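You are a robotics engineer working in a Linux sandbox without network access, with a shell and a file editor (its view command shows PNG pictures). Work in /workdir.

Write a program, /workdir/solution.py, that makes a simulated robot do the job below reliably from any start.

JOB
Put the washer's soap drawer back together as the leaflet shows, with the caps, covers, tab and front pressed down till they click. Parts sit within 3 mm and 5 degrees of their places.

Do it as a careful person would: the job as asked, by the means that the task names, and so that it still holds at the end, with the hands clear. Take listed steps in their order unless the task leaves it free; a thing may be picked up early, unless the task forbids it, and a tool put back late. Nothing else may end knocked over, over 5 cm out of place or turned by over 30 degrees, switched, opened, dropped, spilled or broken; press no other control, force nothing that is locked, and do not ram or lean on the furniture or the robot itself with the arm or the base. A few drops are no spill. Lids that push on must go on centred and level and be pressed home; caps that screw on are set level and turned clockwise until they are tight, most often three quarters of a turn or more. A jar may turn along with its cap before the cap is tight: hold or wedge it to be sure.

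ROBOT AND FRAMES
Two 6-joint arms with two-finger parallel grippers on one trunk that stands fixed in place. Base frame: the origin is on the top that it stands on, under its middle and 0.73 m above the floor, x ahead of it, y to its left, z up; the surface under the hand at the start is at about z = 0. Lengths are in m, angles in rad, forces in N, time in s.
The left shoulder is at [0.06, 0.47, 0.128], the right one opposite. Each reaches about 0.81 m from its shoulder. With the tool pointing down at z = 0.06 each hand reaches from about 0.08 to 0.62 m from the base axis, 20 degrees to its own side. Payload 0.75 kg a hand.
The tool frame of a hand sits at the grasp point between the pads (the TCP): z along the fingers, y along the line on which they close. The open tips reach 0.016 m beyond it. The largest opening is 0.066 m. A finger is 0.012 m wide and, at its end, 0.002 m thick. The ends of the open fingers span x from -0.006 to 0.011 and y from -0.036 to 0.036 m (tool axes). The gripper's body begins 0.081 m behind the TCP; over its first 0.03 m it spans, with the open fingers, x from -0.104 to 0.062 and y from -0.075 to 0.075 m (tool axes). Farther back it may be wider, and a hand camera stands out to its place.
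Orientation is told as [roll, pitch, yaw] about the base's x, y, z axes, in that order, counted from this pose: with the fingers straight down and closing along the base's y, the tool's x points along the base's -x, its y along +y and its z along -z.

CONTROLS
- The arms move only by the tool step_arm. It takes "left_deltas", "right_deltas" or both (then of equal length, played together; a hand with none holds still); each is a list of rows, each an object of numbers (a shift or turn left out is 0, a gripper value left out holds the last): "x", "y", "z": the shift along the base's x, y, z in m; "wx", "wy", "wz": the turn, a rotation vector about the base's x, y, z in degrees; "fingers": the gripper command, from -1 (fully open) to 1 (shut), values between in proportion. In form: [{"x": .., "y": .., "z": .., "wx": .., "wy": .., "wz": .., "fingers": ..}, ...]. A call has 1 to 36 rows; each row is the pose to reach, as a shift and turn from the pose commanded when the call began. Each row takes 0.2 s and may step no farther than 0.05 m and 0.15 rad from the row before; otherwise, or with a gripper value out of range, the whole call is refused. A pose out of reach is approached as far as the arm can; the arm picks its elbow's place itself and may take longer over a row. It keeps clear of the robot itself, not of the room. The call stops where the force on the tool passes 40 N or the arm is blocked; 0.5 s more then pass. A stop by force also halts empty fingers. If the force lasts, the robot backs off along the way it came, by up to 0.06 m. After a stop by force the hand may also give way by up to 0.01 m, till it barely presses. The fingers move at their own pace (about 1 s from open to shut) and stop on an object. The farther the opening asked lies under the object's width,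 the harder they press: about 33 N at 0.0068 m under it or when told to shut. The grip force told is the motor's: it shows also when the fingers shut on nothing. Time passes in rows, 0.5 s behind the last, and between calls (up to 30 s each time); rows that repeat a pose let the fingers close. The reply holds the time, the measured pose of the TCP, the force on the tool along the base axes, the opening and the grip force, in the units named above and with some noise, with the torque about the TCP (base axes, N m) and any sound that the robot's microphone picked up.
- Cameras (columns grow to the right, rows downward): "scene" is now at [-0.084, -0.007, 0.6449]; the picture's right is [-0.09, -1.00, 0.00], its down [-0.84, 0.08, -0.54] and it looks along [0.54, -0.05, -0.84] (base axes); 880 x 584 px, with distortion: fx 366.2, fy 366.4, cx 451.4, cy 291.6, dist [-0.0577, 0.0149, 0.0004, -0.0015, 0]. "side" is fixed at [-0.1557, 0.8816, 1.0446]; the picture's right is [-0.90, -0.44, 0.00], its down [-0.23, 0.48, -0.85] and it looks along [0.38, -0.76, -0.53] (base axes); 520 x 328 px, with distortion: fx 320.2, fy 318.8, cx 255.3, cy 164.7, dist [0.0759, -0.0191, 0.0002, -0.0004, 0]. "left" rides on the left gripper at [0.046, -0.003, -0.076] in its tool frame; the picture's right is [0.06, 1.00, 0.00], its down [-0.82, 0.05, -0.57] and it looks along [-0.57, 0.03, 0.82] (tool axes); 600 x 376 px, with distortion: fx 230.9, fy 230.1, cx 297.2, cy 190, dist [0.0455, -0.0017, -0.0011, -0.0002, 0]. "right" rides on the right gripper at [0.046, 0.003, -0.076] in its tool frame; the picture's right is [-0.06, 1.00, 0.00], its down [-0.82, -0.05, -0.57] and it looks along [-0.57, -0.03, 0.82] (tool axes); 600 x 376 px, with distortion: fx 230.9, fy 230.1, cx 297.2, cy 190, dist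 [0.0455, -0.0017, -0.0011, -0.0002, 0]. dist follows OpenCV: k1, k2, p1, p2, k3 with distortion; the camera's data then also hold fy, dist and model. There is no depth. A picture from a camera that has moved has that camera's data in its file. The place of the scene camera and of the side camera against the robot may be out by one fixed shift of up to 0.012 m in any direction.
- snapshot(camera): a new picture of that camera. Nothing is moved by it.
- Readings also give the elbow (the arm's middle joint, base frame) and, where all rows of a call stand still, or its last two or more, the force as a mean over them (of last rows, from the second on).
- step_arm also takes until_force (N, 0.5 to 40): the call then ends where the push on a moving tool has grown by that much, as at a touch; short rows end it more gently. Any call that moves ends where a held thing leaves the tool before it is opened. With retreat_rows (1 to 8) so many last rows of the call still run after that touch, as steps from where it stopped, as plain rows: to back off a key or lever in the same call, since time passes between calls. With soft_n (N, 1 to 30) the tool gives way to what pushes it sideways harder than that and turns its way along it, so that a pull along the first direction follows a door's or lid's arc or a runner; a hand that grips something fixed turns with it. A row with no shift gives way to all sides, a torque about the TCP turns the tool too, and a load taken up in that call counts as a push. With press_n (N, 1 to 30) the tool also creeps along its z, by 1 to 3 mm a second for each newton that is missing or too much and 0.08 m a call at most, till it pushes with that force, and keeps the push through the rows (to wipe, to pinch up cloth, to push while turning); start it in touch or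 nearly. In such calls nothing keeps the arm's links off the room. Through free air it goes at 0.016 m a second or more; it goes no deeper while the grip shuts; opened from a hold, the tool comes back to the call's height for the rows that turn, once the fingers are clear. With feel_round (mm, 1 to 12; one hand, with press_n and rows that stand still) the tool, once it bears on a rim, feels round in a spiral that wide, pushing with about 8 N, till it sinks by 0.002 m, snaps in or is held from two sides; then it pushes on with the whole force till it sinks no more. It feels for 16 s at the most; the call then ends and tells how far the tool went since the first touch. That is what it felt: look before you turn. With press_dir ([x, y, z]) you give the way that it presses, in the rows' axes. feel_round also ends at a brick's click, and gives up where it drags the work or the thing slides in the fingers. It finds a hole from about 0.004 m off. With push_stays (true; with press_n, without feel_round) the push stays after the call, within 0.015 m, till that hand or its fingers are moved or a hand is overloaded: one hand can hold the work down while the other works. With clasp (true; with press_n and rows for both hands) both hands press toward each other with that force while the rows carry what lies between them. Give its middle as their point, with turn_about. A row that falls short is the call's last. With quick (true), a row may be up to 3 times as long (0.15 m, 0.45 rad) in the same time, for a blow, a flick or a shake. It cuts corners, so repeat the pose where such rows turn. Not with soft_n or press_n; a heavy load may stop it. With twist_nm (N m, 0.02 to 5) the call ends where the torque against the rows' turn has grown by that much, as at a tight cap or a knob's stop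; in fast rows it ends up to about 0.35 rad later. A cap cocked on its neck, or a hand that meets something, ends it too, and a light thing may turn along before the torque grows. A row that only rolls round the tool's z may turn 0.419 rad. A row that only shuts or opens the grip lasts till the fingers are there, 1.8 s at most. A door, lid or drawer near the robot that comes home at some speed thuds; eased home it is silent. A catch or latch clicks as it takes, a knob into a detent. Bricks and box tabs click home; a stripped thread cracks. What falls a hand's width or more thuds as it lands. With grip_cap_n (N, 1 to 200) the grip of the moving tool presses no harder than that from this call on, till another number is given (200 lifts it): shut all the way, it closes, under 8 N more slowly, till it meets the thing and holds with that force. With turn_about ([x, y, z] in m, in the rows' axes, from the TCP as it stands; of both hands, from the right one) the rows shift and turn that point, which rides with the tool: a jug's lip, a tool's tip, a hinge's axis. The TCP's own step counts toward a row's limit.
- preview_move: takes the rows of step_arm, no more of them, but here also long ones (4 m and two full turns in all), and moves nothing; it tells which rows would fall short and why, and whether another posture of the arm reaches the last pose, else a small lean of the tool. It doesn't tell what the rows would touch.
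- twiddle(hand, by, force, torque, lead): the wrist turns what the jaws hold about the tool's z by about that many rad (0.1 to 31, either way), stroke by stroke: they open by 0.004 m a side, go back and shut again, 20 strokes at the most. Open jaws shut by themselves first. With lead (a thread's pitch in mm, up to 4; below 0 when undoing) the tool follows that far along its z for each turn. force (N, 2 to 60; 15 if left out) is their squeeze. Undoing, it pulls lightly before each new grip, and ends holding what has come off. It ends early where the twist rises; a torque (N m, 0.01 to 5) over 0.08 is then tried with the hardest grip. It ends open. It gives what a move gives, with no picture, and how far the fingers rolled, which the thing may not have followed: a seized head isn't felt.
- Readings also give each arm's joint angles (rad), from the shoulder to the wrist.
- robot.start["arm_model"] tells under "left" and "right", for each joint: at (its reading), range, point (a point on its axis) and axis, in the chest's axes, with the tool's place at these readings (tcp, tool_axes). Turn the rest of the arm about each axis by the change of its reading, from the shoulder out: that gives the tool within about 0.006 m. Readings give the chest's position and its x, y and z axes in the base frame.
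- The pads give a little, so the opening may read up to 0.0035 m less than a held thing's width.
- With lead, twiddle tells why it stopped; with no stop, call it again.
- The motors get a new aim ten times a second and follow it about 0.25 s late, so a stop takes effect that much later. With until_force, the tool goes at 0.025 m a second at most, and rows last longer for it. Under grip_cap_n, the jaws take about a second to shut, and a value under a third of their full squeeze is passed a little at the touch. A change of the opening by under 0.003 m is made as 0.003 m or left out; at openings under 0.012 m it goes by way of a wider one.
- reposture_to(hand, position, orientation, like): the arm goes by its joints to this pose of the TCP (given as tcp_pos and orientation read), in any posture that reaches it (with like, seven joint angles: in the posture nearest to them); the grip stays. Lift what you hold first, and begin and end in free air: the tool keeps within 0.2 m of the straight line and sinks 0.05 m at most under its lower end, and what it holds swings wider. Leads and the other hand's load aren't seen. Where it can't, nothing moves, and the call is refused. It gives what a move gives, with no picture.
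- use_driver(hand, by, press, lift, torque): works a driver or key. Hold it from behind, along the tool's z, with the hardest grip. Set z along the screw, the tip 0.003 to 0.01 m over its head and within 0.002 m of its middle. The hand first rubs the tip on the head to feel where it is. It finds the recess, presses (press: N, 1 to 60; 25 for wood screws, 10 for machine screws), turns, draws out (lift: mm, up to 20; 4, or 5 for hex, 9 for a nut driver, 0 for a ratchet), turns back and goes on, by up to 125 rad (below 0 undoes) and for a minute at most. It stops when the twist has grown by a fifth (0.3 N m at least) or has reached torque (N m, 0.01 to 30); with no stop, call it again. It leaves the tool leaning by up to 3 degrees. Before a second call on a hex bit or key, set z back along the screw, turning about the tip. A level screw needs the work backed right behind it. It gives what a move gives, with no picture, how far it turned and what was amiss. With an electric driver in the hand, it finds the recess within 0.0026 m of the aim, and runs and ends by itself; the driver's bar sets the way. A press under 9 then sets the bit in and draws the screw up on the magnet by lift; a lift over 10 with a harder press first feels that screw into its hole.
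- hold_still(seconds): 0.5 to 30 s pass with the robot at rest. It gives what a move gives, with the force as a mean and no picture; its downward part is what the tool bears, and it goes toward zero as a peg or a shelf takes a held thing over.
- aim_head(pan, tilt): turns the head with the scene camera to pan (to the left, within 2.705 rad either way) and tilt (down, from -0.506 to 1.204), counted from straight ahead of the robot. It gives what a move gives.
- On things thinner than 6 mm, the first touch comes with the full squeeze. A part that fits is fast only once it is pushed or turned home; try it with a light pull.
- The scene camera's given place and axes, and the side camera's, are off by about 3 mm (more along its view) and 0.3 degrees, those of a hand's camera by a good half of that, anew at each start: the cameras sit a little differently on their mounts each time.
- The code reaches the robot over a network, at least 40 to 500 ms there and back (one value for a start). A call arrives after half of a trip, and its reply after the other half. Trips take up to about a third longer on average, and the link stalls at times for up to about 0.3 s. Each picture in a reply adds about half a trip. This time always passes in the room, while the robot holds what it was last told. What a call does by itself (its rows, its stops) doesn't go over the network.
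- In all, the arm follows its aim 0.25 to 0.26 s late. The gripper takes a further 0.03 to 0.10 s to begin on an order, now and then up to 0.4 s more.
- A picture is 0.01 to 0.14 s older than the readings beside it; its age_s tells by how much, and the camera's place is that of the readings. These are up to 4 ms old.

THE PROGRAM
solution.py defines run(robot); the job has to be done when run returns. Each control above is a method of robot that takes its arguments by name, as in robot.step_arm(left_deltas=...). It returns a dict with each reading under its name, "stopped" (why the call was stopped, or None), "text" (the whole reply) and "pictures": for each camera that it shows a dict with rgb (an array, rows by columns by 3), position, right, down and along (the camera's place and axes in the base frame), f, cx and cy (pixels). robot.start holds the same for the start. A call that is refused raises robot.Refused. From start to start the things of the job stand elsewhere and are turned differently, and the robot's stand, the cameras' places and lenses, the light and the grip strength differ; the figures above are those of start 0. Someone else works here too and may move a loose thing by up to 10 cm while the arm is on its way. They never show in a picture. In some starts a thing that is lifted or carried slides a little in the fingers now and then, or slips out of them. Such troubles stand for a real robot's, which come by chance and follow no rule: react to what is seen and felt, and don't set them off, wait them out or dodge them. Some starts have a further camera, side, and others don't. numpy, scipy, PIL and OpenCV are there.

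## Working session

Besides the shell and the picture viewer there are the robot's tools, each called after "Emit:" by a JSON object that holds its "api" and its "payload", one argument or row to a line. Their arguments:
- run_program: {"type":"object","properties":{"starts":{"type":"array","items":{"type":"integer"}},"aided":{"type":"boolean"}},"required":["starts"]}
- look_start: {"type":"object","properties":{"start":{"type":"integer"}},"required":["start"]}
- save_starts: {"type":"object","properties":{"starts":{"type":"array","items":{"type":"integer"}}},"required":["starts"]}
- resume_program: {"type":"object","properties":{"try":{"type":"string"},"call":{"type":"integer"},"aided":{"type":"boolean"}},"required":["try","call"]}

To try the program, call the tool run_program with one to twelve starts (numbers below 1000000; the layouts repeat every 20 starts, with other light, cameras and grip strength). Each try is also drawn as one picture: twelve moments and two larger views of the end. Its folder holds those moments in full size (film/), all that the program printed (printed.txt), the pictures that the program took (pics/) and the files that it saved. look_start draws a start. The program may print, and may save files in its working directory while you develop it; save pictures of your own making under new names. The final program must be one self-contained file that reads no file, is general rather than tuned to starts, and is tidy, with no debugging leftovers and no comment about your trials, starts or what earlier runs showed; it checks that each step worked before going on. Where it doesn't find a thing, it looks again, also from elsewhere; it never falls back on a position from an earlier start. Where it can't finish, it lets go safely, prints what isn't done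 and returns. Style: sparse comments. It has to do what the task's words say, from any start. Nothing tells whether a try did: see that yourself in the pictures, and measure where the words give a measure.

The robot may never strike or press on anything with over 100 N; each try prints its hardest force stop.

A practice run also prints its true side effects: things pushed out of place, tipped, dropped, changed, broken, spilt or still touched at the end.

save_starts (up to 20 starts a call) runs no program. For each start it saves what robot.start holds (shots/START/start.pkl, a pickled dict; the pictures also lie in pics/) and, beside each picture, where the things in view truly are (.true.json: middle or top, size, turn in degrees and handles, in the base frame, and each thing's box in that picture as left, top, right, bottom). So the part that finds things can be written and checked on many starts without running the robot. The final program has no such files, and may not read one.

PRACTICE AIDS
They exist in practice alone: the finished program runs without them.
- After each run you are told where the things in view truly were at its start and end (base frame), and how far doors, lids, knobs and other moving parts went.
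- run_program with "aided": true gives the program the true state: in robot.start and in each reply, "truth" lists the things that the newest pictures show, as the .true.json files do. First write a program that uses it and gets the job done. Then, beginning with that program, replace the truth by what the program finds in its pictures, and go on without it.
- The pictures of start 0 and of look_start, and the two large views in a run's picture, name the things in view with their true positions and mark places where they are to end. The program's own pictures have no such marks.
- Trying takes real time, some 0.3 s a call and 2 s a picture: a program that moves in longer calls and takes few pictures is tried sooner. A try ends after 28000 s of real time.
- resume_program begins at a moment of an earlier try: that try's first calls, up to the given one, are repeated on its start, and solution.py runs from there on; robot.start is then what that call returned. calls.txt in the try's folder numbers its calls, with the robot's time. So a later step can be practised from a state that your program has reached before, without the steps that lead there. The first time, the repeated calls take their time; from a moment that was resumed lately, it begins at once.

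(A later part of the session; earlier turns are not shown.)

```bash
cd /workdir; cat dev/src/3_pictures.py dev/src/4_things.py
```

```text
# ---------------------------------------------------------------- pictures

def camera_pose(picture):
    u, _, vt = np.linalg.svd(np.array([picture["right"], picture["down"], picture["along"]]).T)
    return pose(picture["position"], u @ vt)


class View:
    """A picture taken from pose T; free marks the pixels that the hands do not cover."""

    def __init__(self, picture, T, balance=1.0):
        self.T = T
        self.image = cv2.GaussianBlur(np.float32(picture["rgb"] * balance), (0, 0), 0.6)
        self.f = np.array([picture["f"], picture.get("fy", picture["f"])])
        self.c = np.array([picture["cx"], picture["cy"]])
        self.dist = np.array(picture.get("dist", [0] * 5), float)
        self.free = np.zeros(self.image.shape[:2], np.uint8)
        self.free[4:-4, 4:-4] = 1

    def project(self, P):
        """The pixels of points given in the camera's axes."""
        z = np.maximum(P[..., 2], 0.005)
        x, y = P[..., 0] / z, P[..., 1] / z
        k1, k2, p1, p2, _ = self.dist.tolist()
        r = np.minimum(x * x + y * y, 3.0)
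        k = 1 + r * (k1 + k2 * r) + 2 * (p1 * y + p2 * x)
        return np.stack([x * k + p2 * r, y * k + p1 * r], -1) * self.f + self.c

    def pixels(self, P):
        return self.project(apply(inv(self.T), P))

    def on_plane(self, uv, z):
        K = np.array([[self.f[0], 0, self.c[0]], [0, self.f[1], self.c[1]], [0, 0, 1]])
        xy = cv2.undistortPoints(np.array(uv, float).reshape(-1, 1, 2), K, self.dist).reshape(-1, 2)
        d = np.c_[xy, np.ones(len(xy))] @ self.T[:3, :3].T
        return self.T[:3, 3] + d * ((z - self.T[2, 3]) / np.minimum(d[:, 2], -1e-3))[:, None]

    def index(self, uv):
        h, w = self.free.shape
        return np.clip(uv[..., 1] + 0.5, 0, h - 1).astype(int), np.clip(uv[..., 0] + 0.5, 0, w - 1).astype(int)

    def sees(self, uv):
        return self.free[self.index(uv)] > 0

    def sample(self, uv):
        uv = np.float32(uv)
        return cv2.remap(self.image, uv[..., 0], uv[..., 1], cv2.INTER_LINEAR, borderMode=cv2.BORDER_REPLICATE)

    def cover(self, P):
        """Takes the hull of the points P out of use."""
        P = apply(inv(self.T), P)
        if (P[:, 2] > 0.01).sum() > 2:
            hull = cv2.convexHull(np.int32(np.clip(self.project(P[P[:, 2] > 0.01]), -5000, 5000)))
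            cv2.fillConvexPoly(self.free, hull, 0)
            cv2.polylines(self.free, [hull], True, 0, 6)


def colour_match(rgb, shape):
    """How well colours suit a shape, from 0 to 1."""
    hsv = cv2.cvtColor(np.ascontiguousarray(rgb, np.float32), cv2.COLOR_RGB2HSV)
    if not shape.hue:
        return np.clip((shape.tint - hsv[..., 1]) / 0.1, 0, 1)
    angle, width, least = shape.hue
    off = abs((hsv[..., 0] - angle + 180) % 360 - 180)
    return np.clip((width - off) / 10 + 0.5, 0, 1) * np.clip((hsv[..., 1] - least) / 0.12 + 0.5, 0, 1)


def edge_candidates(view, shape, uv, n, outline, top, reach, most=5):
    """Places and strengths of the likeliest edges along each normal n."""
    s = np.arange(-reach - 3, reach + 3.01, 0.5)
    line, side = uv[:, None] + s[:, None] * n[:, None], n[:, None, ::-1] * (1, -1)
    c = (view.sample(line) + view.sample(line + side) + view.sample(line - side)) / 3
    step = c[:, 7:-5] - c[:, 5:-7]
    g = norm(step) / np.sqrt(3)
    w = g / (g + 4 + 0.05 * c[:, 6:-6].mean(2))
    m = colour_match(c, shape)
    if shape.hue:
        inner, outer = np.maximum(m[:, 2:-10], m[:, :-12]), np.minimum(m[:, 10:-2], m[:, 12:])
        w *= inner * np.where(outline[:, None], 1 - 0.75 * outer, 0.7 * outer)
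    else:
        w *= m[:, 3:-9] * np.where(shape.pale & top[:, None] & (step.sum(2) > 0), 0.25, 1)
    a, b, e = g[:, :-2], g[:, 1:-1], g[:, 2:]
    w = w[:, 1:-1] * ((b > a) & (b >= e))
    at = s[7:-7] + 0.25 * (a - e) / np.minimum(a - 2 * b + e, -1e-6)
    best = np.argsort(-w, axis=1)[:, :most]
    at, w = np.take_along_axis(at, best, 1), np.take_along_axis(w, best, 1)
    at = np.where(w > 0, at, 0)
    return at, w ** 2 * view.sees(uv[:, None] + at[..., None] * n[:, None])


def distinct(uv, gap):
    """Picks one of each group of points that fall together in a picture."""
    return np.sort(np.unique(np.round(uv / gap) @ (1, 1e5), return_index=True)[1])


def trace(view, shape, T, others=(), thin=1, gap=0):
    """A shape's visible edge points: pixels, normals, outline and top flags, and how they move with its pose."""
    C = inv(view.T) @ T
    Q, D, N, outline, top = shape.contour(inv(C)[:3, 3], thin)
    P = apply(C, Q)
    uv = view.project(P)
    ok = view.sees(uv) & (P[:, 2] > 0.02)
    for other, place in others:
        O = inv(place) @ view.T
        ok[ok] = ~other.hides(O[:3, 3], apply(O, P[ok] * 0.98), 0.7 * MM)
    if gap:
        ok = np.flatnonzero(ok)[distinct(uv[ok], gap)]
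    Q, D, N, outline, top, P, uv = (a[ok] for a in (Q, D, N, outline, top, P, uv))
    G = np.stack([view.project(P + 1e-5 * axis) - uv for axis in C[:3, :3].T], 2) / 1e-5
    n = unit(np.einsum("nij,nj->ni", G, D))[:, ::-1] * (1, -1)
    J = np.einsum("ni,nij->nj", n, G)
    sign = np.sign((J * N).sum(1))[:, None]
    return uv, n * sign, outline, top, np.c_[J * sign, np.cross(Q, J * sign), outline | top]


def settle(J, at, w, info, offset, d, widths):
    """Soft assignment of edges under a shrinking window, from several seeds d at once."""
    JJ = (J[:, :, None] * J[:, None]).reshape(len(J), -1)
    for width in widths:
        r = np.float32(at - (d @ J.T)[..., None])
        p = w * np.exp(r * r * np.float32(-0.5 / width ** 2))
        total = p.sum(2)
        scale = 0.15 / width ** 2 / (total + 0.08)
        H = ((total * scale) @ JJ).reshape(-1, *info.shape) + info
        d = d + np.linalg.solve(H, (((p * r).sum(2) * scale) @ J - (d + offset) @ info)[..., None])[..., 0]
    support = 0.15 * np.log1p(total / 0.08).sum(1)
    return d, support, support - 0.5 * ((d + offset) @ info * (d + offset)).sum(1), H


class Fit:
    """A pose with its covariance, how many edge points should show, the share of them found, and their support."""

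    def __init__(self, T, cov=None, count=0, share=0.0, support=0.0, score=-np.inf):
        self.T, self.cov, self.count, self.share, self.support, self.score = T, cov, count, share, support, score
        self.level = False


def fit(view, shape, T0, cov, others=(), gap=0):
    """The pose near T0 (covariance cov, in its own axes) at which a shape best suits the picture.

    A seventh unknown lets all edges swell or shrink with the camera's blur.
    """
    cov = block_diag(cov, 0.3 ** 2)
    info, best, starts = np.linalg.inv(cov), Fit(T0), [T0]
    uv, n, outline, top, J = trace(view, shape, T0, others, 1 + len(shape.edges) // 700, gap)
    if len(J) < 8:
        return best
    reach = int(min(40, 3 * np.sqrt(np.percentile((J @ cov * J).sum(1), 80))))
    if reach > 5:
        at, w = edge_candidates(view, shape, uv, n, outline, top, reach)
        d = np.random.default_rng(0).normal(size=(20 + 2 * reach, 7)) @ np.linalg.cholesky(cov).T
        d *= np.minimum(1, 0.8 * reach / np.percentile(abs(d @ J.T), 80, axis=1))[:, None]
        d[0] = 0
        d, _, score, _ = settle(J, at, w, info, 0, d, np.repeat([min(5, reach / 3), min(4, reach / 3), 2.5, 2, 1.5, 1.2], 2))
        picks = []
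        for e in d[np.argsort(-score)]:
            if len(picks) < 3 and all(np.sqrt(np.mean((J @ (e - p)) ** 2)) > 1.5 for p in picks):
                picks.append(e)
        starts = [T0 @ twist(e) for e in picks]
    for T in starts:
        for span, widths in ((6, [2.5, 2, 2, 1.5, 1.5, 1, 1]), (3, [1, 1, 0.7, 0.7, 0.7])):
            uv, n, outline, top, J = trace(view, shape, T, others, 1, gap)
            if len(J) < 8:
                break
            at, w = edge_candidates(view, shape, uv, n, outline, top, span)
            d, support, score, H = settle(J, at, w, info, np.r_[twist_of(inv(T0) @ T), 0], np.zeros((1, 7)), widths)
            T = T @ twist(d[0])
        else:
            found = ((abs(at - (J @ d[0])[:, None]) < 1.0) & (w > 0.1)).any(1)
            share = found[outline].sum() / max(outline.sum(), 8) if shape.hue else found.mean()
            if score[0] > best.score:
                best = Fit(T, np.linalg.inv(H[0])[:6, :6], len(found), share, support[0], score[0])
    return best


def edge_maps(view, shape, slack):
    """For eight directions, how strong an edge lies near each pixel."""
    image = colour_match(view.image, shape)[..., None] * 100 if shape.hue else view.image
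    gx, gy = (cv2.Sobel(image, cv2.CV_32F, *d).reshape(image.shape) / 4 for d in ((1, 0), (0, 1)))
    xx, yy, xy = (gx * gx).mean(2), (gy * gy).mean(2), (gx * gy).mean(2)
    g, direction = np.sqrt(xx + yy), np.arctan2(2 * xy, xx - yy)
    strength = g / (g + (40 if shape.hue else 6 + 0.08 * image.mean(2))) * view.free
    maps = [cv2.dilate(strength * np.float32(np.cos(direction - k * np.pi / 4).clip(0) ** 2), np.ones((3, 3)))
            for k in range(8)]
    return np.array([cv2.GaussianBlur(m, (0, 0), slack) for m in maps])


def spots_at(view, pixels, height, cell, allowed):
    """The places of a grid at a height that show at the pixels and are allowed."""
    spots = view.on_plane(pixels, height) if len(pixels) else np.zeros((0, 3))
    spots = np.unique(np.round(spots[allowed(spots), :2] / cell), axis=0) * cell
    return np.c_[spots, np.full(len(spots), height)]


def patches(spots, size):
    number = np.unique(np.floor(spots / size), axis=0, return_inverse=True)[1].ravel()
    return [spots[number == k] for k in range(number.max() + 1)]


def template(view, shape, R, spot, most):
    """Edge points of a shape with its middle at a spot, about that, and their directions (of eight) in the picture.

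    R is a turn, or several that differ by a roll about the line of sight.
    """
    first, thin = R.reshape(-1, 3, 3)[0], 1 + len(shape.edges) // most
    Q, D, _, outline, _ = shape.contour((view.T[:3, 3] - spot) @ first + shape.centre, thin)
    Q, D = (a[outline] if shape.hue else a for a in (Q - shape.centre, D))
    keep = distinct(view.pixels(spot + Q @ first.T), thin * shape.step * view.f[0] / norm(view.T[:3, 3] - spot))
    Q, D = (a[keep] @ R.swapaxes(-1, -2) for a in (Q, D))
    along = view.pixels(spot + Q + MM * D) - view.pixels(spot + Q)
    return Q, np.round(np.arctan2(along[..., 0], -along[..., 1]) / (np.pi / 8)).astype(int) % 8


def best_apart(shape, found, gap, most):
    """The best of the (score, pose) pairs that lie a gap apart."""
    picks, probes = [], shape.centre + (np.eye(3) - 1 / 3) * shape.size * (1 if len(shape.boxes) else Z)
    for _, T in sorted(found, key=lambda f: -f[0]):
        if all(norm(apply(T, probes) - apply(other, probes)).max() > gap for other in picks):
            picks.append(T)
            if len(picks) == most:
                break
    return picks


def body_pixels(view, shape):
    """Where a shape's middle may show."""
    body = np.uint8(shape.covered | (colour_match(view.image, shape) > 0.5)) & view.free
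    return np.argwhere(cv2.erode(body, np.ones((3, 3))))[:, ::-1]


def search(view, shape, rests, level, allowed):
    """Likely poses of a shape that rests on a level in one of the given turns, where allowed(points) lets it."""
    pixels, cell = body_pixels(view, shape), np.clip(max(shape.size) / 35, 0.003, 0.008)
    found, maps = [], None
    for rest in rests:
        spots = spots_at(view, pixels, np.ptp(shape.points @ rest[2]) / 2 + level, cell, allowed)
        if not len(spots):
            continue
        far = norm(spots.mean(0) - view.T[:3, 3])
        if maps is None:
            maps = edge_maps(view, shape, 0.5 * cell * view.f[0] / far)
        radius = np.hypot(*((shape.points - shape.centre) @ rest[:2].T).T).max()
        yaws = np.linspace(0, 2 * np.pi, int(np.clip(np.pi * radius / cell, 16, 72)), endpoint=False)
        for yaw, here in itertools.product(yaws, patches(spots, 0.33 * far)):
            R = turn(yaw * Z) @ rest
            Q, bins = template(view, shape, R, here.mean(0), 250)
            for thin, keep in ((1 + len(Q) // 32, 24), (1, 2)):
                at = view.index(view.pixels(here[:, None] + Q[::thin]))
                n = at[0].shape[1] + 1
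                score = maps[(bins[::thin], *at)].sum(1) / np.sqrt(n * (view.free[at].sum(1) + 0.3 * n))
                order = np.argsort(-score)[:keep]
                here, score = here[order], score[order]
            found += [(s, pose(spot - R @ shape.centre, R)) for s, spot in zip(score, here)]
    return best_apart(shape, found, 2.5 * cell, 6)


def search_anyhow(view, shape, allowed):
    """Likely poses of a shape that may be tipped in any way."""
    eye, pixels, cell = view.T[:3, 3], body_pixels(view, shape), np.clip(max(shape.size) / 25, 0.003, 0.006)
    rise = 0.012 + 0.05 * eye[2]
    spots = np.vstack([spots_at(view, pixels, height, cell, allowed) for height in np.arange(0.01 + rise / 3, 0.1, rise)])
    if not len(spots):
        return []
    far, (rows, columns), found = norm(spots.mean(0) - eye), view.free.shape, []
    maps = edge_maps(view, shape, 0.6 * cell * view.f[0] / far)
    angles = np.linspace(0, 2 * np.pi, int(2 * max(shape.size) / cell) + 8, endpoint=False)
    z, a = np.linspace(-1, 1, 401)[1::2], np.arange(200) * 2.39996
    tips = [righting(up, Z) for up in np.c_[np.sqrt(1 - z * z) * np.cos(a), np.sqrt(1 - z * z) * np.sin(a), z]]
    for here in patches(spots, (0.3 * far, 0.3 * far, rise)):
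        middle = here.mean(0)
        rolls = np.array([righting(Z, eye - middle) @ turn(angle * Z) for angle in angles])
        shifts = np.int32(np.round(view.pixels(here) - view.pixels(middle)) @ (1, columns))
        for tip in tips:
            R = rolls @ tip
            Q, bins = template(view, shape, R, middle, 200)
            row, column = view.index(view.pixels(middle + Q))
            at = np.int32((bins * rows + row) * columns + column)
            score = maps.take(at[..., None] + shifts, mode="clip").sum(1) / (at.shape[1] + 1) ** 0.75
            k, s = np.unravel_index(score.argmax(), score.shape)
            turned = righting(eye - middle, eye - here[s]) @ R[k]
            found.append((score[k, s], pose(here[s] - turned @ shape.centre, turned)))
    return best_apart(shape, found, 2.5 * cell, 120)


# ---------------------------------------------------------------- things

UPRIGHT = [np.eye(3)]


def tipped(axis, *degrees):
    return [turn(a * DEG * axis) for a in degrees]


class Grip:
    """Where fingers take a thing, the axis on which they close, its width there and their gap from it, in mm."""

    def __init__(self, point, axis, width, cost=0, gap=6):
        self.point, self.axis, self.width, self.cost = np.array(point) * MM, axis, width * MM, cost
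        self.opening, self.square = (width + 2 * gap) * MM, max(abs(axis)) > 0.99


class Thing:
    """A shape and, once found, its pose T: in the base frame, or in that of its holder.

    It can be set down in the turns stands, and may also be found in the turns lies; spins counts the turns about its z
    that look alike. A part has a seat (mm) in its host and begins to enter it at the height travel above that.
    If it clicks, it has a button: the point to be pressed on. Its seat may have a funnel, so many mm wide.
    """

    def __init__(self, name, shape, stands=UPRIGHT, lies=(), spins=1, host=None, seat=(0, 0, 0), travel=0, grips=(),
                 button=None, funnel=0):
        self.name, self.shape, self.stands, self.lies, self.spins, self.host = name, shape, stands, lies, spins, host
        self.seat, self.travel, self.grips = pose(np.array(seat) * MM), travel * MM, grips
        self.button, self.funnel = None if button is None else np.array(button) * MM, funnel * MM
        self.round, self.looks = not len(shape.boxes), shape
        self.T = self.former = self.holder = self.span = self.backdrop = None
        self.last_seen, self.tries, self.unseen = np.array([0.35, 0, 0]), 0, 0
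        self.inspected = self.top_known = self.in_the_way = self.home = False

    def place(self):
        return self.holder.place() @ self.T if self.holder else self.T

    def goal(self):
        return self.host.place() @ self.seat

    def middle(self):
        return self.last_seen if self.T is None else apply(self.place(), self.shape.centre)

    def lowest(self, T):
        return apply(T, self.shape.points)[:, 2].min()

    def spun(self, T):
        return [T @ pose(R=turn(2 * np.pi * k / self.spins * Z)) for k in range(self.spins)]

    def spun_like(self, T, goal):
        return min(self.spun(T), key=lambda S: norm(turn_of(inv(S) @ goal)))

    def is_near(self, T, goal, shift, angle):
        """Whether the poses T and goal differ by less than so many mm and degrees, spins aside."""
        askew = angle_between(T[:3, 2], goal[:3, 2]) if self.round else norm(turn_of(inv(self.spun_like(T, goal)) @ goal))
        return norm(apply(T, self.shape.centre) - apply(goal, self.shape.centre)) < shift * MM and askew < angle * DEG

    def is_seated(self, T):
        return self.host is not None and self.host.T is not None and self.is_near(T, self.goal(), 3, 5)


def cap(name, radius, height, hue, host, seat, travel):
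    return Thing(name, Shape(rods=[(0, 0, radius, 0, height, 1.5)], hue=hue, step=2), tipped(Y, 0, 90), (), 24,
                 host, seat, travel, [Grip((0, 0, height - 13), Y, 2 * radius)], (0, 0, height))


def cover(name, length, hue, tub, y):
    return Thing(name, cover_shape(length, hue), UPRIGHT, tipped(Y, 20, -20) + tipped(X, 25, -25), 1,
                 tub, (length / 2 - 102, y, 51), 7, [Grip((9, 0, 17), Y, 12)], (4, 0, 26))


def gate(name, tub, x, y):
    shape = Shape([(-2, 2, -28, 28, 0, 52, 0), (-6, 6, -12, 12, 51, 72, 1.5)], hue=(266, 26, 0.2))
    return Thing(name, shape, tipped(Y, 86), tipped(Y, 0, 35, 65, 105) + tipped(X, 90), 2, tub, (x, y, 4), 54,
                 [Grip((0, 0, 61), X, 12), Grip((0, 0, 63), Y, 24, 1), Grip((0, 0, 42), Y, 56, 6, 4.5)]
                 + [Grip((0, y, z), X, 4, 8) for y, z in ((20, 28), (-20, 28), (0, 10))])


def liquid_cup(tub):
    return Thing("liquid cup", cup_shape(), tipped(X, 0, 90, -90) + tipped(Y, 90, -90), tipped(Y, -160), 1,
                 tub, (-53, 60.4, 4), 54,
                 [Grip((41.5, 0, 62), Y, 26), Grip((41.5, 0, 62), X, 12, 1), Grip((10, 0, 22), Y, 56, 6, 4.5)])


def release_tab(tub):
    shape = Shape([(-21, 21, -14, 14, 14, 28, 2.5), (-10.5, 10.5, -7.5, 7.5, 0, 15, 0.5)], hue=(27, 16, 0.5), step=2)
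    return Thing("release tab", shape, tipped(X, 0, 90, 180), tipped(X, 67) + tipped(Y, 55, 90), 2, tub, (68, 0, 41), 13,
                 [Grip((0, 0, 20), Y, 28), Grip((0, 0, 20), X, 42, 1), Grip((13, 0, 21), Y, 28, 6), Grip((0, 0, 6), X, 21, 6),
                  Grip((0, 0, 6), Y, 15, 6)], (0, 0, 28), 3)


def front_panel(tub):
    """Face up it can only be taken aslant by an edge, with one fingertip slid under it."""
    grips = [Grip((-4.1, 0, 70), X, 16), Grip((-4.1, 0, 7), X, 16, 6)] + [Grip((9, y, 49), Y, 20, 2) for y in (-55, 55)]
    grips += [Grip((-7.9, y, 41 + 27.3 * end), unit(X + end * Z), 34, 6 + abs(y) / 25, 3) for end in (-1, 1)
              for y in (0, -25, 25)]
    return Thing("front panel", panel_shape(), tipped(Y, 0, -90, 180), tipped(Y, 90, 30, -30, 62, -62), 1,
                 tub, (-120.5, 0, 2), 30, grips, (-4.1, 0, 82))


def make_things():
    """The tub, the leaflet, and the parts in the leaflet's order."""
    tub = Thing("tub", tub_shape())
    leaflet = Thing("leaflet", Shape([(0, 3, -210, 210, 0, 306, 0)], step=8, pale=True), tipped(Y, 29))
    cup = liquid_cup(tub)
    teal, yellow, blue, green = (176, 21, 0.25), (50, 14, 0.35), (210, 16, 0.42), (125, 35, 0.25)
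    parts = [cap(f"{column} cap", 10, 42, teal, tub, (*post, 6), 35) for column, post in zip(("bleach", "softener"), POSTS)]
    parts += [cover("softener cover", 130, blue, tub, -60.4), cover("bleach cover", 100, green, tub, 0),
              gate("right gate", tub, 81.25, -60.4), gate("left gate", tub, 58.15, 60.4), cup,
              release_tab(tub), cap("short cap", 9, 36, yellow, cup, (-12.1, 0, 6), 28), front_panel(tub)]
    return tub, leaflet, parts
```

```bash
cd /workdir; cat dev/src/5_arms.py
```

```text
# ---------------------------------------------------------------- arms

JOINTS = [0, 1, 3, 4, 5, 6]
DOWN = np.diag([-1.0, 1, -1])
OPEN = 0.066
REACH = 0.584  # from shoulder to wrist
LINK, MAST = 0.045, 0.05  # radii
PLAY = np.array([5, 10, 7, 3, 3, 5]) * 0.001  # how far friction lets each joint trail its aim
STIFFNESS = np.array([250, 250, 250, 80, 80, 80])  # N m per rad
TOUCH = 8  # N; friction alone reads less
PAD = np.array([2.5, 0, 11.5]) * MM
TIP = np.array([2.5, 0, 15.5]) * MM
# A finger's cross-sections: x from and to, y from and to (beyond half the opening), at z.
BLADE = np.array([(-3, 8, 0, 2.5, 15.5), (-13, 22, 4, 19.5, -42)]) * MM
ROOT = np.array([(-14, 25, 4, 28, -45), (-15, 25, 5, 42, -70)]) * MM
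BODY = np.array([(-104, 62, -75, 75, -81), (-104, 62, -75, 75, -111)]) * MM
LENS = np.array([(36, 62, -13, 13, -70), (36, 62, -13, 13, -81)]) * MM


def tapered(sections, levels, across):
    """Points on the solid between two cross-sections."""
    return np.array([(x, y, z) for x0, x1, y0, y1, z in np.linspace(*sections, levels)
                     for x in np.linspace(x0, x1, across[0]) for y in np.linspace(y0, y1, across[1])])


FINGER_POINTS = tapered(BLADE, 13, (3, 2)), tapered(ROOT, 2, (2, 3))
BODY_POINTS = tapered(BODY, 2, (6, 6)), tapered(LENS, 2, (2, 2))


def hand_solids(width):
    fingers = [(P + width / 2 * Y) * (1, side, 1) for side in (1, -1) for P in FINGER_POINTS]
    return fingers + list(BODY_POINTS)


HAND = np.vstack(hand_solids(OPEN))


def lean(T):
    return np.arccos(np.clip(-T[..., 2, 2], -1, 1))


def eased(n, slower=0.25):
    """n shares of a way that begins and ends slower."""
    s = np.linspace(0, 1, n + 1)[1:]
    return s - slower * np.sin(2 * np.pi * s) / (2 * np.pi)


def pointing(p, yaw, tilt=0.0):
    """A tool pose whose fingers lean out toward yaw."""
    return pose(p, turn(yaw * Z) @ turn(-tilt * Y) @ DOWN)


class Arm:
    """Moves a hand to true poses, allowing for its readings' errors and for the play that friction leaves."""

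    def __init__(self, robot, name, side):
        self.robot, self.name, self.side = robot, name, side
        start, model = robot.start, robot.start["arm_model"][name]
        chest = np.array(start["chest position"])
        self.at, self.limits = np.array(model["at"])[JOINTS], np.array(model["range"])[JOINTS]
        self.axes, self.pivots = unit(np.array(model["axis"], float)[JOINTS]), np.array(model["point"])[JOINTS] + chest
        u, _, vt = np.linalg.svd(np.array(model["tool_axes"]).T)
        self.home = pose(np.array(model["tcp"]) + chest, u @ vt)
        self.shoulder = self.pivots[1]
        self.errors, self.span = np.zeros(18), None  # of the joints, of the camera's mount, and the tool's sway
        self.read(start)
        self.command = self.forward(self.q)[0]
        self.mount = inv(self.command) @ camera_pose(start["pictures"][name])
        self.seen_at, self.view, self.balance, self.held, self.grip = self.q, None, None, None, None
        self.stopped = self.clicked = self.slipped = False
        self.sag, self.lead = np.array([0, 4, -10, -3, 2, 4]) * 0.001, np.zeros(6)
        self.rest = pointing((0.33, side * 0.47, 0.19), 0)

    def read(self, reply):
        R = Rotation.from_euler("xyz", reply[f"{self.name}_orientation"]).as_matrix() @ DOWN
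        self.q = self.inverse(pose(reply[f"{self.name}_tcp_pos"], R), np.array(reply[f"{self.name}_joint angles"])[JOINTS])
        self.width = reply[f"{self.name}_gripper_width"]
        self.force = np.array(reply[f"{self.name}_contact_force"])

    def forward(self, q):
        """The tool's pose, its Jacobian and the joints' places."""
        T, axes, pivots = np.eye(4), [], []
        for axis, pivot, angle in zip(self.axes, self.pivots, q - self.at):
            axes.append(T[:3, :3] @ axis)
            pivots.append(apply(T, pivot))
            R = turn(axis * angle)
            T = T @ pose(pivot - R @ pivot, R)
        T, axes, pivots = T @ self.home, np.array(axes), np.array(pivots)
        return T, np.vstack([np.cross(axes, T[:3, 3] - pivots).T, axes.T]), pivots

    def inverse(self, T, q):
        for _ in range(30):
            F, J, _ = self.forward(q)
            miss = np.r_[T[:3, 3] - F[:3, 3], turn_of(T[:3, :3] @ F[:3, :3].T)]
            step = np.linalg.solve(J.T @ J + 1e-7 * np.eye(6), J.T @ miss)
            q = q + step / max(1, abs(step).max() / 0.5)
            if abs(step).max() < 1e-3:
                break
        return q

    def tool(self):
        return self.forward(self.q + self.errors[:6])[0] @ twist(self.errors[12:])

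    place = tool

    def camera(self):
        return self.tool() @ self.mount @ twist(self.errors[6:12])

    def joints_for(self, T, near):
        return self.inverse(T @ inv(twist(self.errors[12:])), near + self.errors[:6]) - self.errors[:6]

    def outstretch(self, T):
        """From the shoulder to the wrist."""
        return T[..., :3, 3] - 0.2 * T[..., :3, 2] - self.shoulder

    def stretch(self, T):
        return norm(self.outstretch(T))

    def heading(self, T):
        """The tool's yaw, counted the way round that its wrist can turn, and the direction that the arm points in."""
        out = self.outstretch(T)
        ahead = np.arctan2(out[..., 1], out[..., 0])
        return ahead + (yaw_of(T[..., :3, :3] @ DOWN) - ahead + np.pi) % (2 * np.pi) - np.pi, ahead

    def between(self, A, B, shares):
        """Poses on the way from A to B, drawn in where they would be out of reach."""
        a, b, poses = self.heading(A)[0], self.heading(B)[0], []
        for s in shares:
            R = righting(-Z, A[:3, 2] * (1 - s) + B[:3, 2] * s) @ turn((a + (b - a) * s) * Z) @ DOWN
            T = pose(A[:3, 3] * (1 - s) + B[:3, 3] * s, R)
            out = self.outstretch(T)
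            excess = norm(out[:2]) - np.sqrt(max(0.59 ** 2 - out[2] ** 2, 0))
            poses.append(shifted(T, -max(excess, 0) * unit(out * (1, 1, 0))))
        return poses

    def links(self, T):
        """Points along the wrist and forearm with the tool at T."""
        out = self.outstretch(T)
        elbow = out / 2 + unit(np.cross(np.cross(out, Z), out)) * np.sqrt(max(0.303 ** 2 - out @ out / 4, 0))
        return self.shoulder + np.vstack([out + np.outer((0.08, 0.04), T[:3, 2]), np.linspace(out, elbow, 8)])

    def spheres(self, T):
        """Middles and radii of balls round the hand and the links."""
        hand, links = apply(T, HAND[::2]), self.links(T)
        return np.vstack([hand, links]), np.r_[np.full(len(hand), 0.008), np.full(len(links), LINK)]

    def clears_mast(self, T):
        hand = np.vstack([apply(backed(T, back), HAND) for back in (0, 0.055)])
        return min(norm(hand[:, :2]).min(), norm(self.links(T)[:, :2]).min() - LINK) > MAST

    def posture(self, T):
        """The joints that reach T with the wrist bent the usual way."""
        q = self.at
        for step in self.between(self.home, T, (0.25, 0.5, 0.75, 1)):
            q = self.joints_for(step, q)
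        if q[4] < 0:
            q = q * (1, 1, 1, 1, -1, 1) + (0, 0, 0, np.pi, 0, np.pi)
        return (q + np.pi) % (2 * np.pi) - np.pi

    def at_ease(self, q, margin):
        """Whether the joints keep a margin from their ends, and the wrist from being straight."""
        return bool(np.all((q > self.limits[:, 0] + margin) & (q < self.limits[:, 1] - margin))) and q[4] > 2 * margin

    def can_reach(self, T):
        yaw, ahead = self.heading(T)
        near = 0.22 < self.stretch(T) < REACH and abs(yaw - ahead) < 2.8
        return near and self.clears_mast(T) and self.at_ease(self.posture(T), 0.12)

    def above(self, T, height):
        """The pose T raised to a height, and righted as far as the wrist needs it there."""
        if height <= T[2, 3]:
            return T
        T, z = shifted(T, (height - T[2, 3]) * Z), T[:3, 2]
        poses = (pose(T[:3, 3], righting(z, (1 - s) * z - s * Z) @ T[:3, :3]) for s in (0, 0.3, 0.6, 1))
        return next((S for S in poses if self.posture(S)[4] < self.limits[4, 1] - 0.1), T)

    def can_follow(self, poses, margin):
        path = itertools.accumulate(poses, lambda q, T: self.joints_for(T, q), initial=self.q)
        return all(self.at_ease(q, margin) for q in path)

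    def swing(self, A, B):
        """Poses on the way from A to B along which the wrist's joints turn evenly."""
        (a, b), poses = (q + self.errors[:6] for q in (self.joints_for(A, self.q), self.posture(B))), []
        for s in eased(int(abs(b - a).max() / 0.07) + 2):
            q = a + s * (b - a)
            for _ in range(3):
                T, J, _ = self.forward(q)
                miss, J = (A + s * (B - A) - T)[:3, 3], J[:3, :3]
                q[:3] += np.linalg.solve(J.T @ J + 0.004 * np.eye(3), J.T @ miss)
                q[2] = max(q[2], min(a[2], b[2], 0.8))
            poses.append(self.forward(q)[0])
        return poses[:-1] + [B]

    def send(self, commands, width=None):
        """Plays commanded poses, in as many calls as they need."""
        poses = [self.command]
        for T in commands:
            A = poses[-1]
            d, w = T[:3, 3] - A[:3, 3], turn_of(T[:3, :3] @ A[:3, :3].T)
            n = int(max(norm(d) / 0.048, norm(w) / 0.145)) + 1
            poses += [pose(A[:3, 3] + d * k / n, turn(w * k / n) @ A[:3, :3]) for k in range(1, n + 1)]
        grip = {} if width is None else {"fingers": float(np.clip(1 - 2 * width / OPEN, -1, 1))}
        for first in range(1, len(poses), 36):
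            batch, A = poses[first:first + 36], self.command
            steps = [np.r_[T[:3, 3] - A[:3, 3], turn_of(T[:3, :3] @ A[:3, :3].T) / DEG].round(7).tolist() for T in batch]
            rows = [dict(zip(("x", "y", "z", "wx", "wy", "wz"), step), **grip) for step in steps]
            reply = self.robot.step_arm(**{f"{self.name}_deltas": rows})
            self.read(reply)
            text, self.command = reply["text"], batch[-1]
            for sound in re.findall("snap|click|pop", "".join(re.findall("heard:.*", text))):
                self.clicked = sound != "pop"
            self.slipped |= "left the tool" in text
            self.stopped = bool(reply["stopped"] or re.search("out of reach|leant on", text))
            if reply["stopped"]:
                self.command = self.forward(self.q)[0]
            elif "out of reach" in text:
                self.command = self.forward(self.q + self.sag + self.lead * PLAY)[0]
            if self.stopped:
                break

    def follow(self, poses, width=None):
        """Leads each joint by its play through the poses, and learns how far the joints sag."""
        q, commands = self.q, []
        for T in poses:
            last, q = q, self.joints_for(T, q)
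            self.lead = np.clip(self.lead + np.clip((q - last) / 0.003, -0.6, 0.6), -1, 1)
            commands.append(self.forward(q + self.sag + self.lead * PLAY)[0])
        self.send(commands + commands[-1:], width)
        self.check_free()
        self.sag += 0.4 * np.clip(q - self.q, -0.01, 0.01)

    def has_lost_hold(self):
        return self.slipped or self.width < min(0.005, self.grip.width - 0.004)

    def check_free(self):
        if self.stopped or self.force[2] > TOUCH or norm(self.force) > 2 * TOUCH:
            raise Trouble(f"the {self.name} hand was stopped on its way")

    def line(self, A, B, step=0.04):
        turning = abs(self.heading(B)[0] - self.heading(A)[0]) + angle_between(A[:3, 2], B[:3, 2])
        n = int(1.25 * max(norm(B[:3, 3] - A[:3, 3]) / step, turning / 0.125) + 1.9)
        return self.between(A, B, eased(n, 0.75 if step < 0.02 else 0.25))

    def move(self, T, width=None, step=0.04):
        self.follow(self.line(self.tool(), T, step), width)

    def slide(self, d, step=0.008):
        """Shifts the command without turning it, which disturbs the joints least."""
        n = int(norm(d) / step) + 1
        self.send([shifted(self.command, d * min(k / n, 1)) for k in range(1, n + 2)])

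    def settle(self, T, tolerance, point=PAD, way=None):
        """Brings a point of the tool to where the pose T has it, always arriving from the same side and along way."""
        way = T[:3, 2] if way is None else way
        side = np.cross(Z, T[:3, 3] - self.shoulder)
        side *= 0.016 * np.copysign(1, side @ way if abs(side @ way) > 0.025 else self.lead[0])
        for gain in (1, 1, 0.8, 0.6, 0.5, 0.5, 0.5):
            now = self.tool()
            miss, askew = apply(T, point) - apply(now, point), turn_of(T[:3, :3] @ now[:3, :3].T)
            if norm(miss - 0.65 * way * (miss @ way)) < tolerance and norm(askew) < 0.008 + 8 * tolerance:
                return
            askew *= gain * (norm(askew) > 0.007)
            aim = pose(self.command[:3, 3] + gain * miss - np.cross(askew, now[:3, :3] @ point), turn(askew) @ self.command[:3, :3])
            run_up = zip((1, 1, 0.6, 0.25, 0, 0, 0, 0), (1, 1, 0.75, 0.5, 0.3, 0.1, 0, 0))
            self.send([shifted(aim, -a * side - b * 0.010 * way) for a, b in run_up])
            self.check_free()

    def close_in(self, T):
        """Brings the pads the last bit to T, or nearly if the fingertips meet the table."""
        try:
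            self.slide(apply(T, PAD) - apply(self.tool(), PAD))
            self.check_free()
            self.settle(T, 0.0014)
        except Trouble:
            if self.stopped or norm(apply(T, PAD) - apply(self.tool(), PAD)) > 0.004:
                raise
            self.ease()

    def draw_back(self, d):
        """Shifts the hand, as far as it is within reach."""
        T = self.tool()
        self.slide(self.between(T, shifted(T, d), [1])[0][:3, 3] - T[:3, 3], 0.012)

    def lower(self, length, force):
        """Goes down until it has gone the length, bears with the force or hears a click."""
        top, sent, gone = self.tool()[2, 3], 0, 0
        while gone < length and self.force[2] < force and sent - gone < 0.025 and not self.clicked:
            step = 0.01 if sent and self.force[2] < 2.5 and length - gone > 0.016 else 0.005
            self.slide(-step * Z, 0.004)
            sent, gone = sent + step, top - self.tool()[2, 3]
            if self.stopped:
                break

    def press(self, most):
        """Bears straight down ever harder, until it hears a click."""
        start, q = self.command, self.inverse(self.command, self.q)
        per_newton = -self.forward(self.q)[1][2] / STIFFNESS
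        for force in range(4, 60, 4):
            if self.clicked or self.force[2] > most:
                break
            self.send([self.forward(q + force * per_newton)[0]] * 3)
            if self.stopped:
                return
        self.send([start] * 3)

    def ease(self):
        if self.force[2] > 3:
            self.slide((self.force[2] - 2) / 1500 * Z)

    def set_fingers(self, width):
        self.send([self.command] * (int(abs(width - self.width) / OPEN * 5) + 2), width)
```

```bash
cd /workdir; cat dev/src/6_world.py
```

```text
# ---------------------------------------------------------------- the filter

SWAY = variances(0.35, 0.1)
GOOD, FAIR = 0.68, 0.52  # the share of its edges that a thing must show: anywhere, and in its known place


def doubt(thing, T, shift, angle, pivot=None):
    """Covariance of a thing at pose T that may be off by so many mm and degrees."""
    cov = spread(T, apply(T, thing.shape.centre) if pivot is None else pivot, shift, angle)
    if thing.round:
        cov[5], cov[:, 5] = 0, 0
    return cov + variances(0.001, 0.001)


def sliding(thing):
    """How a held thing can slide between the fingers."""
    return doubt(thing, thing.T, (3, 0.1, 3), (0.2 if thing.holder.grip.square else 8, 8, 0.2), PAD)


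class Head:
    name = "scene"

    def __init__(self):
        self.errors = np.zeros(6)
        self.span = self.balance = self.given = self.view = self.backdrop = None

    def camera(self):
        return self.given @ twist(self.errors)


class World:
    """A Kalman filter over the errors of the arms and cameras and the poses of all things."""

    def __init__(self, robot):
        self.robot, self.head = robot, Head()
        self.arms = [Arm(robot, "left", 1), Arm(robot, "right", -1)]
        self.tub, self.leaflet, self.parts = make_things()
        self.things = [self.tub, self.leaflet] + self.parts
        arm = block_diag(np.diag([0.025, 0.02, 0.02, 0.05, 0.05, 0.06]) ** 2, variances(1.5, 0.2), SWAY)
        blocks = [arm, arm, variances(7, 0.35)] + [np.eye(6)] * len(self.things)
        self.P, first = block_diag(*blocks), 0
        for item, block in zip(self.arms + [self.head] + self.things, blocks):
            item.span, first = slice(first, first + len(block)), first + len(block)

    def other(self, arm):
        return self.arms[arm is self.arms[0]]

    def around(self, thing):
        """The other things whose places are known, except those that sit in it."""
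        return [t for t in self.things if t.T is not None and t is not thing and not (t.home and thing in (self.tub, t.host))]

    def screens(self, thing):
        return [(t.shape, t.place()) for t in self.around(thing)]

    def rows(self, item, first=0):
        return np.eye(len(self.P))[item.span][first:first + 6]

    def tool_rows(self, arm):
        """How the tool's pose, in its own axes, depends on the state."""
        T, J, _ = arm.forward(arm.q + arm.errors[:6])
        return block_diag(T[:3, :3].T, T[:3, :3].T) @ J @ self.rows(arm) + self.rows(arm, 12)

    def camera_rows(self, eye):
        if eye is self.head:
            return self.rows(eye)
        return adjoint(inv(eye.mount)) @ self.tool_rows(eye) + self.rows(eye, 6)

    def pose_rows(self, item):
        if item in self.arms:
            return self.tool_rows(item)
        return self.rows(item) + (adjoint(inv(item.T)) @ self.pose_rows(item.holder) if item.holder else 0)

    def learn(self, H, S, miss, left=0):
        """Takes in a measurement that depends on the state by H; its covariance shrinks from S to left."""
        gain = np.linalg.solve(S, H @ self.P).T
        change = gain @ miss
        self.P -= gain @ (S - left) @ gain.T
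        self.P = (self.P + self.P.T) / 2
        for item in self.arms + [self.head]:
            item.errors += change[item.span]
        for arm in self.arms:
            joints = slice(arm.span.start, arm.span.start + 6)
            self.P[joints, joints] += np.eye(6) * (0.05 * norm(change[joints])) ** 2
        for item in self.things:
            if item.T is not None:
                item.T = item.T @ twist(change[item.span])

    def loosen(self, thing, cov):
        self.P[thing.span, thing.span] += cov

    def reset(self, thing, T, shift, angle, holder=None):
        thing.T, thing.holder = T, holder
        self.P[thing.span], self.P[:, thing.span] = 0, 0
        self.loosen(thing, doubt(thing, thing.place(), shift, angle))

    def rename(self, thing, T):
        """Swaps a thing's pose for T, which looks alike."""
        F, change = np.eye(len(self.P)), inv(thing.place()) @ T
        F[thing.span, thing.span] = adjoint(inv(change))
        self.P, thing.T = F @ self.P @ F.T, thing.T @ change

    def rebase(self, thing, holder):
        """Hands a thing's pose over to a holder, or back to the base frame."""
        T, rows = thing.place(), self.pose_rows(thing)
        if holder:
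            T = inv(holder.place()) @ T
            rows = rows - adjoint(inv(T)) @ self.pose_rows(holder)
        F = np.eye(len(self.P))
        F[thing.span] = rows
        self.P, thing.T, thing.holder = F @ self.P @ F.T, T, holder
        for arm in self.arms:
            arm.held = next((t for t in self.parts if t.holder is arm), None)

    def clasp(self, thing, move):
        """Hands a thing over to the fingers, which centre it and set it square."""
        self.rebase(thing, move.arm)
        self.loosen(thing, doubt(thing, thing.T, (0.7, 2, 0.7), (4, 1.5, 4), PAD))
        move.arm.grip, held = move.grip, [1, 3, 5]
        miss = -twist_of(pose(-PAD) @ thing.T @ inv(move.hold) @ pose(PAD))
        H = (adjoint(pose(-PAD) @ thing.T) @ self.rows(thing))[held]
        self.learn(H, H @ self.P @ H.T + variances(0.3, (0.5, 0, 0.3))[held][:, held], miss[held])

    def wedge(self, thing, move):
        """Notes how a scooped thing has tipped about its edge on the lower finger; the opening tells how far."""
        arm = move.arm
        side, tipping = -np.sign(arm.tool()[2, 1]), np.interp(arm.width, (0.014, 0.019, 0.032), (45, 25, 0)) * DEG
        edge = np.array([0, side * arm.width / 2, 0.005])
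        thing.T = pose(edge, turn(-side * tipping * X)) @ pose((0, -side * 0.0165, -0.005)) @ move.hold
        thing.holder, arm.held, arm.grip = arm, thing, move.grip
        self.P[thing.span], self.P[:, thing.span] = 0, 0
        self.loosen(thing, doubt(thing, thing.T, (3, 1, 3), (8, 4, 1), edge))

    def forget(self, thing):
        if thing.T is not None:
            self.rebase(thing, None)
            thing.last_seen, thing.former, thing.T = thing.middle(), thing.T, None
        thing.inspected = False

    def accept(self, thing):
        """Notes that a part is home, where it hides some of its hosts."""
        thing.home, host, at = True, thing.host, thing.seat[:3, 3]
        self.rebase(thing, host)
        while host:
            host.looks = host.looks.with_solid(thing.shape, at)
            host, at = host.host, at + host.seat[:3, 3]

    def snap(self, eye):
        picture = self.robot.snapshot(camera=eye.name)["pictures"][eye.name]
        if eye is self.head:
            eye.given = camera_pose(picture)
        else:
            eye.q = eye.inverse(camera_pose(picture) @ inv(eye.mount), eye.q)
        for arm in self.arms:
            keep, sway = np.exp(-norm(arm.q - arm.seen_at) / 0.6), slice(arm.span.stop - 6, arm.span.stop)
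            arm.errors[12:] *= keep
            self.P[sway] *= keep
            self.P[:, sway] *= keep
            self.P[sway, sway] += (1 - keep ** 2) * SWAY
            arm.seen_at = arm.q
        view = eye.view = View(picture, eye.camera(), 1.0 if eye.balance is None else eye.balance)
        for arm in self.arms:
            for solid in hand_solids(arm.width)[:4 if arm is eye else None]:
                view.cover(apply(arm.tool(), solid))
        return view

    def balance(self, eye, view):
        """Takes a camera's colour cast from the tub's grey."""
        inside = np.random.default_rng(0).uniform((-0.1, -0.09, 0.058), (0.11, 0.09, 0.058), (600, 3))
        uv = view.pixels(apply(self.tub.T, inside))
        colours = view.image[view.index(uv[view.sees(uv)])]
        colours = colours[(colours.max(1) < 245) & (colours.min(1) > 50)]
        if len(colours) > 100:
            eye.balance = np.median(colours.mean(1, keepdims=True) / colours, axis=0)

    def track(self, eye, thing, lenient=False):
        """Fits a thing where it should be in the last picture, or near there if it has shifted, and learns from that."""
        view, T, others = eye.view, thing.place(), self.screens(thing)
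        view.T = eye.camera()
        C = inv(view.T) @ T
        H = self.pose_rows(thing) - adjoint(inv(C)) @ self.camera_rows(eye)
        blur = 0.0008 * norm(apply(C, thing.shape.centre))
        S = H @ self.P @ H.T + doubt(thing, T, blur / MM, 2 * blur / max(thing.shape.size) / DEG)
        found, least = fit(view, thing.looks, T, S, others), 150 if thing is self.tub else 15
        fair, ahead = (FAIR - 0.06, 1) if thing.shape.hue else (FAIR, 4)
        if thing.holder is None or thing.holder in self.arms:
            jump = sliding(thing) if thing.holder else doubt(thing, T, (5, 5, 1), (1, 1, 4))
            wide = fit(view, thing.looks, T, S + jump, others)
            if wide.support > 1.1 * found.support + ahead and wide.share > fair + 0.15 and wide.count > least:
                found, S = wide, S + jump
                self.loosen(thing, jump)
        if thing is self.tub and not lenient:
            fair += 0.1  # half of its edges still fit when it has been pushed lengthwise
        if found.share < fair or found.count <= least:
            return False
        self.learn(H, S, twist_of(inv(T) @ found.T), found.cov)
        view.T = eye.camera()
        if thing is self.tub and eye.balance is None:
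            self.balance(eye, view)
        return True

    def look(self, eye, things):
        """Takes a picture and gives those of the things that it shows."""
        self.snap(eye)
        return [thing for thing in things if thing.T is not None and self.track(eye, thing)]

    def rate(self, eye, thing, T, tilt, depth=0.0):
        """Fits a thing near a guess whose tilt (degrees) and distance (m) may be out; the head has a say in it."""
        others, sight = self.screens(thing), np.r_[unit(apply(inv(T), eye.view.T[:3, 3]) - thing.shape.centre), 0, 0, 0]
        cov = doubt(thing, T, 4, (tilt, tilt, max(tilt, 5))) + np.outer(sight, sight) * depth ** 2
        found = fit(eye.view, thing.looks, T, cov, others, 2)
        if eye is not self.head and found.share > FAIR:
            second = fit(self.head.view, thing.looks, found.T, found.cov + doubt(thing, found.T, 4, 1), others, 2)
            if second.count > 15:
                found.share = (found.share + second.share) / 2
        found.level = tilt < 2
        likely = (1 if found.level else 0.8) * (1 if -0.004 < thing.lowest(found.T) < 0.014 else 0.8)
        found.score = max(found.score, 0) * found.share ** 4 * likely
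        return found

    def note_backdrop(self):
        """Keeps the head's picture, without the loose parts, to tell later where something has fallen."""
        view = self.head.backdrop = copy.deepcopy(self.head.view)
        for thing in self.parts:
            if thing.T is not None and not thing.holder:
                view.cover(apply(thing.T, thing.shape.points))

    def changes(self, thing):
        """Marks the head's pixels that may have changed since a thing was picked up."""
        now, then = self.head.view, thing.backdrop
        if then is None or abs(now.T - then.T).max() > 0.03:
            return np.ones_like(now.free)
        a, b = (cv2.GaussianBlur(view.image, (0, 0), 1) for view in (now, then))
        differs = abs(a - b * np.median(a / (b + 1), axis=(0, 1))).max(2) > 8 + 0.04 * b.mean(2)
        differs = cv2.morphologyEx(np.uint8(differs), cv2.MORPH_OPEN, np.ones((4, 4)))
        return cv2.dilate(differs | 1 - (now.free & then.free), np.ones((11, 11)))

    def find(self, eye, thing, within=9):
        """Searches the last picture for a thing, however it lies, within a distance of its last place."""
        for each in (eye, self.head):
            each.view.T = each.camera()
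        near, shape, changes, handled = thing.middle(), thing.looks, self.changes(thing), thing.backdrop is not None
        rivals = [t for t in self.around(thing) if not shape.hue or shape.hue == t.shape.hue or t is self.leaflet]
        rivals = [t for t in rivals if not (handled and t is self.tub)]

        def vacant(P, margin):
            ok = changes[self.head.view.index(self.head.view.pixels(P))] > 0
            for rival in rivals:
                Q = apply(inv(rival.place()), P) - rival.shape.centre
                if rival is self.leaflet:
                    Q[:, 0] = np.minimum(Q[:, 0], 0)
                ok &= (abs(Q) - rival.shape.size / 2).max(1) > margin
            return ok

        def on_table(P):
            return (abs(P[:, :2] - (0.38, 0)) < (0.34, 0.6)).all(1) & (norm((P - near)[:, :2]) < within) & vacant(P, 0.004)

        def over_tub(P):
            return on_table(P) & (abs(apply(inv(self.tub.T), P))[:, :2] < (0.13, 0.11)).all(1)

        def better(old, new):
            middle, points = apply(new.T, [shape.centre]), apply(new.T, shape.points[::3])
            if new.score <= old.score or not shape.hue and new.count <= 60 or points[:, 2].min() < -0.012:
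                return old
            return new if on_table(middle)[0] and vacant(points, -0.006).mean() > 0.85 else old

        best = Fit(None)
        if thing.host and thing.host.T is not None and norm((thing.goal()[:3, 3] - near)[:2]) < 0.06:
            found = self.rate(eye, thing, thing.goal(), 1)
            best = found if thing.is_seated(found.T) else best
        former = [] if thing.former is None else [thing.former]
        rests = sorted([*thing.stands, *thing.lies], key=lambda R: -R[2, 2])
        rounds = [(rests[:1], 0.005, on_table), (rests[1:], 0.005, on_table)] + [(rests, 0.062, over_tub)] * bool(thing.host)
        for n, (turns, level, where) in enumerate(rounds):
            for T in search(eye.view, shape, turns, level, where) + former * (n == 0):
                for tilt in (1.5, 6) if n or T[2, 2] < 0.99 else (1.5,):
                    best = better(best, self.rate(eye, thing, T, tilt))
            if best.share > (0.8 if n else 0.85 if eye is self.head and not thing.round else 1):
                break
        if handled and not (best.level and best.share > 0.87):
            for T in search_anyhow(eye.view, shape, on_table) + former:
                best = better(best, self.rate(eye, thing, self.rate(eye, thing, T, 8, 0.02).T, 5, 0.01))
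        if best.share < (0.6 if shape.covered or shape.hue and not handled else GOOD):
            return False
        if thing is self.tub:
            foot = eye.view.on_plane(eye.view.pixels(apply(best.T, 0.05 * Z)), 0.05)[0] * (1, 1, 0)
            self.reset(thing, pose(foot, turn(yaw_of(best.T) * Z)), (20, 20, 0.3), (0.05, 0.05, 3))
        else:
            self.reset(thing, best.T, *(((8, 8, 4), (1, 1, 5)) if best.level else (8, (4, 4, 5))))
        thing.inspected, thing.top_known = eye is not self.head, not thing.round
        self.track(eye, thing)
        return True

    def check_top(self, view, cap):
        """Tells a cap's shut end from its open one, if the view shows either well."""
        T, radius, height = cap.place(), cap.shape.rods[0, 2], cap.shape.rods[0, 4]
        eye, a = apply(inv(T), view.T[:3, 3]), np.linspace(0, 2 * np.pi, 24, endpoint=False)
        end = height * Z * (eye[2] > height / 2)
        rings = np.array([0.15, 0.35, 0.72])[:, None, None] * radius * np.c_[np.cos(a), np.sin(a), 0 * a]
        uv = view.pixels(apply(T, end + rings))
        if abs(unit(eye - end)[2]) > 0.6 and view.sees(uv).all():
            shade = view.sample(uv).mean(2)
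            hollow = shade[:2].mean() < 0.85 * np.median(shade[2])
            if hollow == end.any():
                self.rename(cap, T @ pose(height * Z, turn(np.pi * Y)))
            cap.top_known = True

    def clearance(self, P, *but):
        """The least distance of points from the things that stand about, if it is small."""
        least = 0.06
        for thing in self.things:
            if thing.T is not None and thing.holder not in self.arms and thing not in but:
                Q = apply(inv(thing.place()), P)
                Q = Q[(abs(Q - thing.shape.centre) - thing.shape.size / 2).max(1) < least]
                least = min(least, thing.shape.distance(Q).min()) if len(Q) else least
        return least

    def arm_gap(self, arm, T, other_T=None):
        other = self.other(arm)
        (a, ra), (b, rb) = arm.spheres(T), other.spheres(other.tool() if other_T is None else other_T)
        return (norm(a[:, None] - b) - ra[:, None] - rb).min()
```

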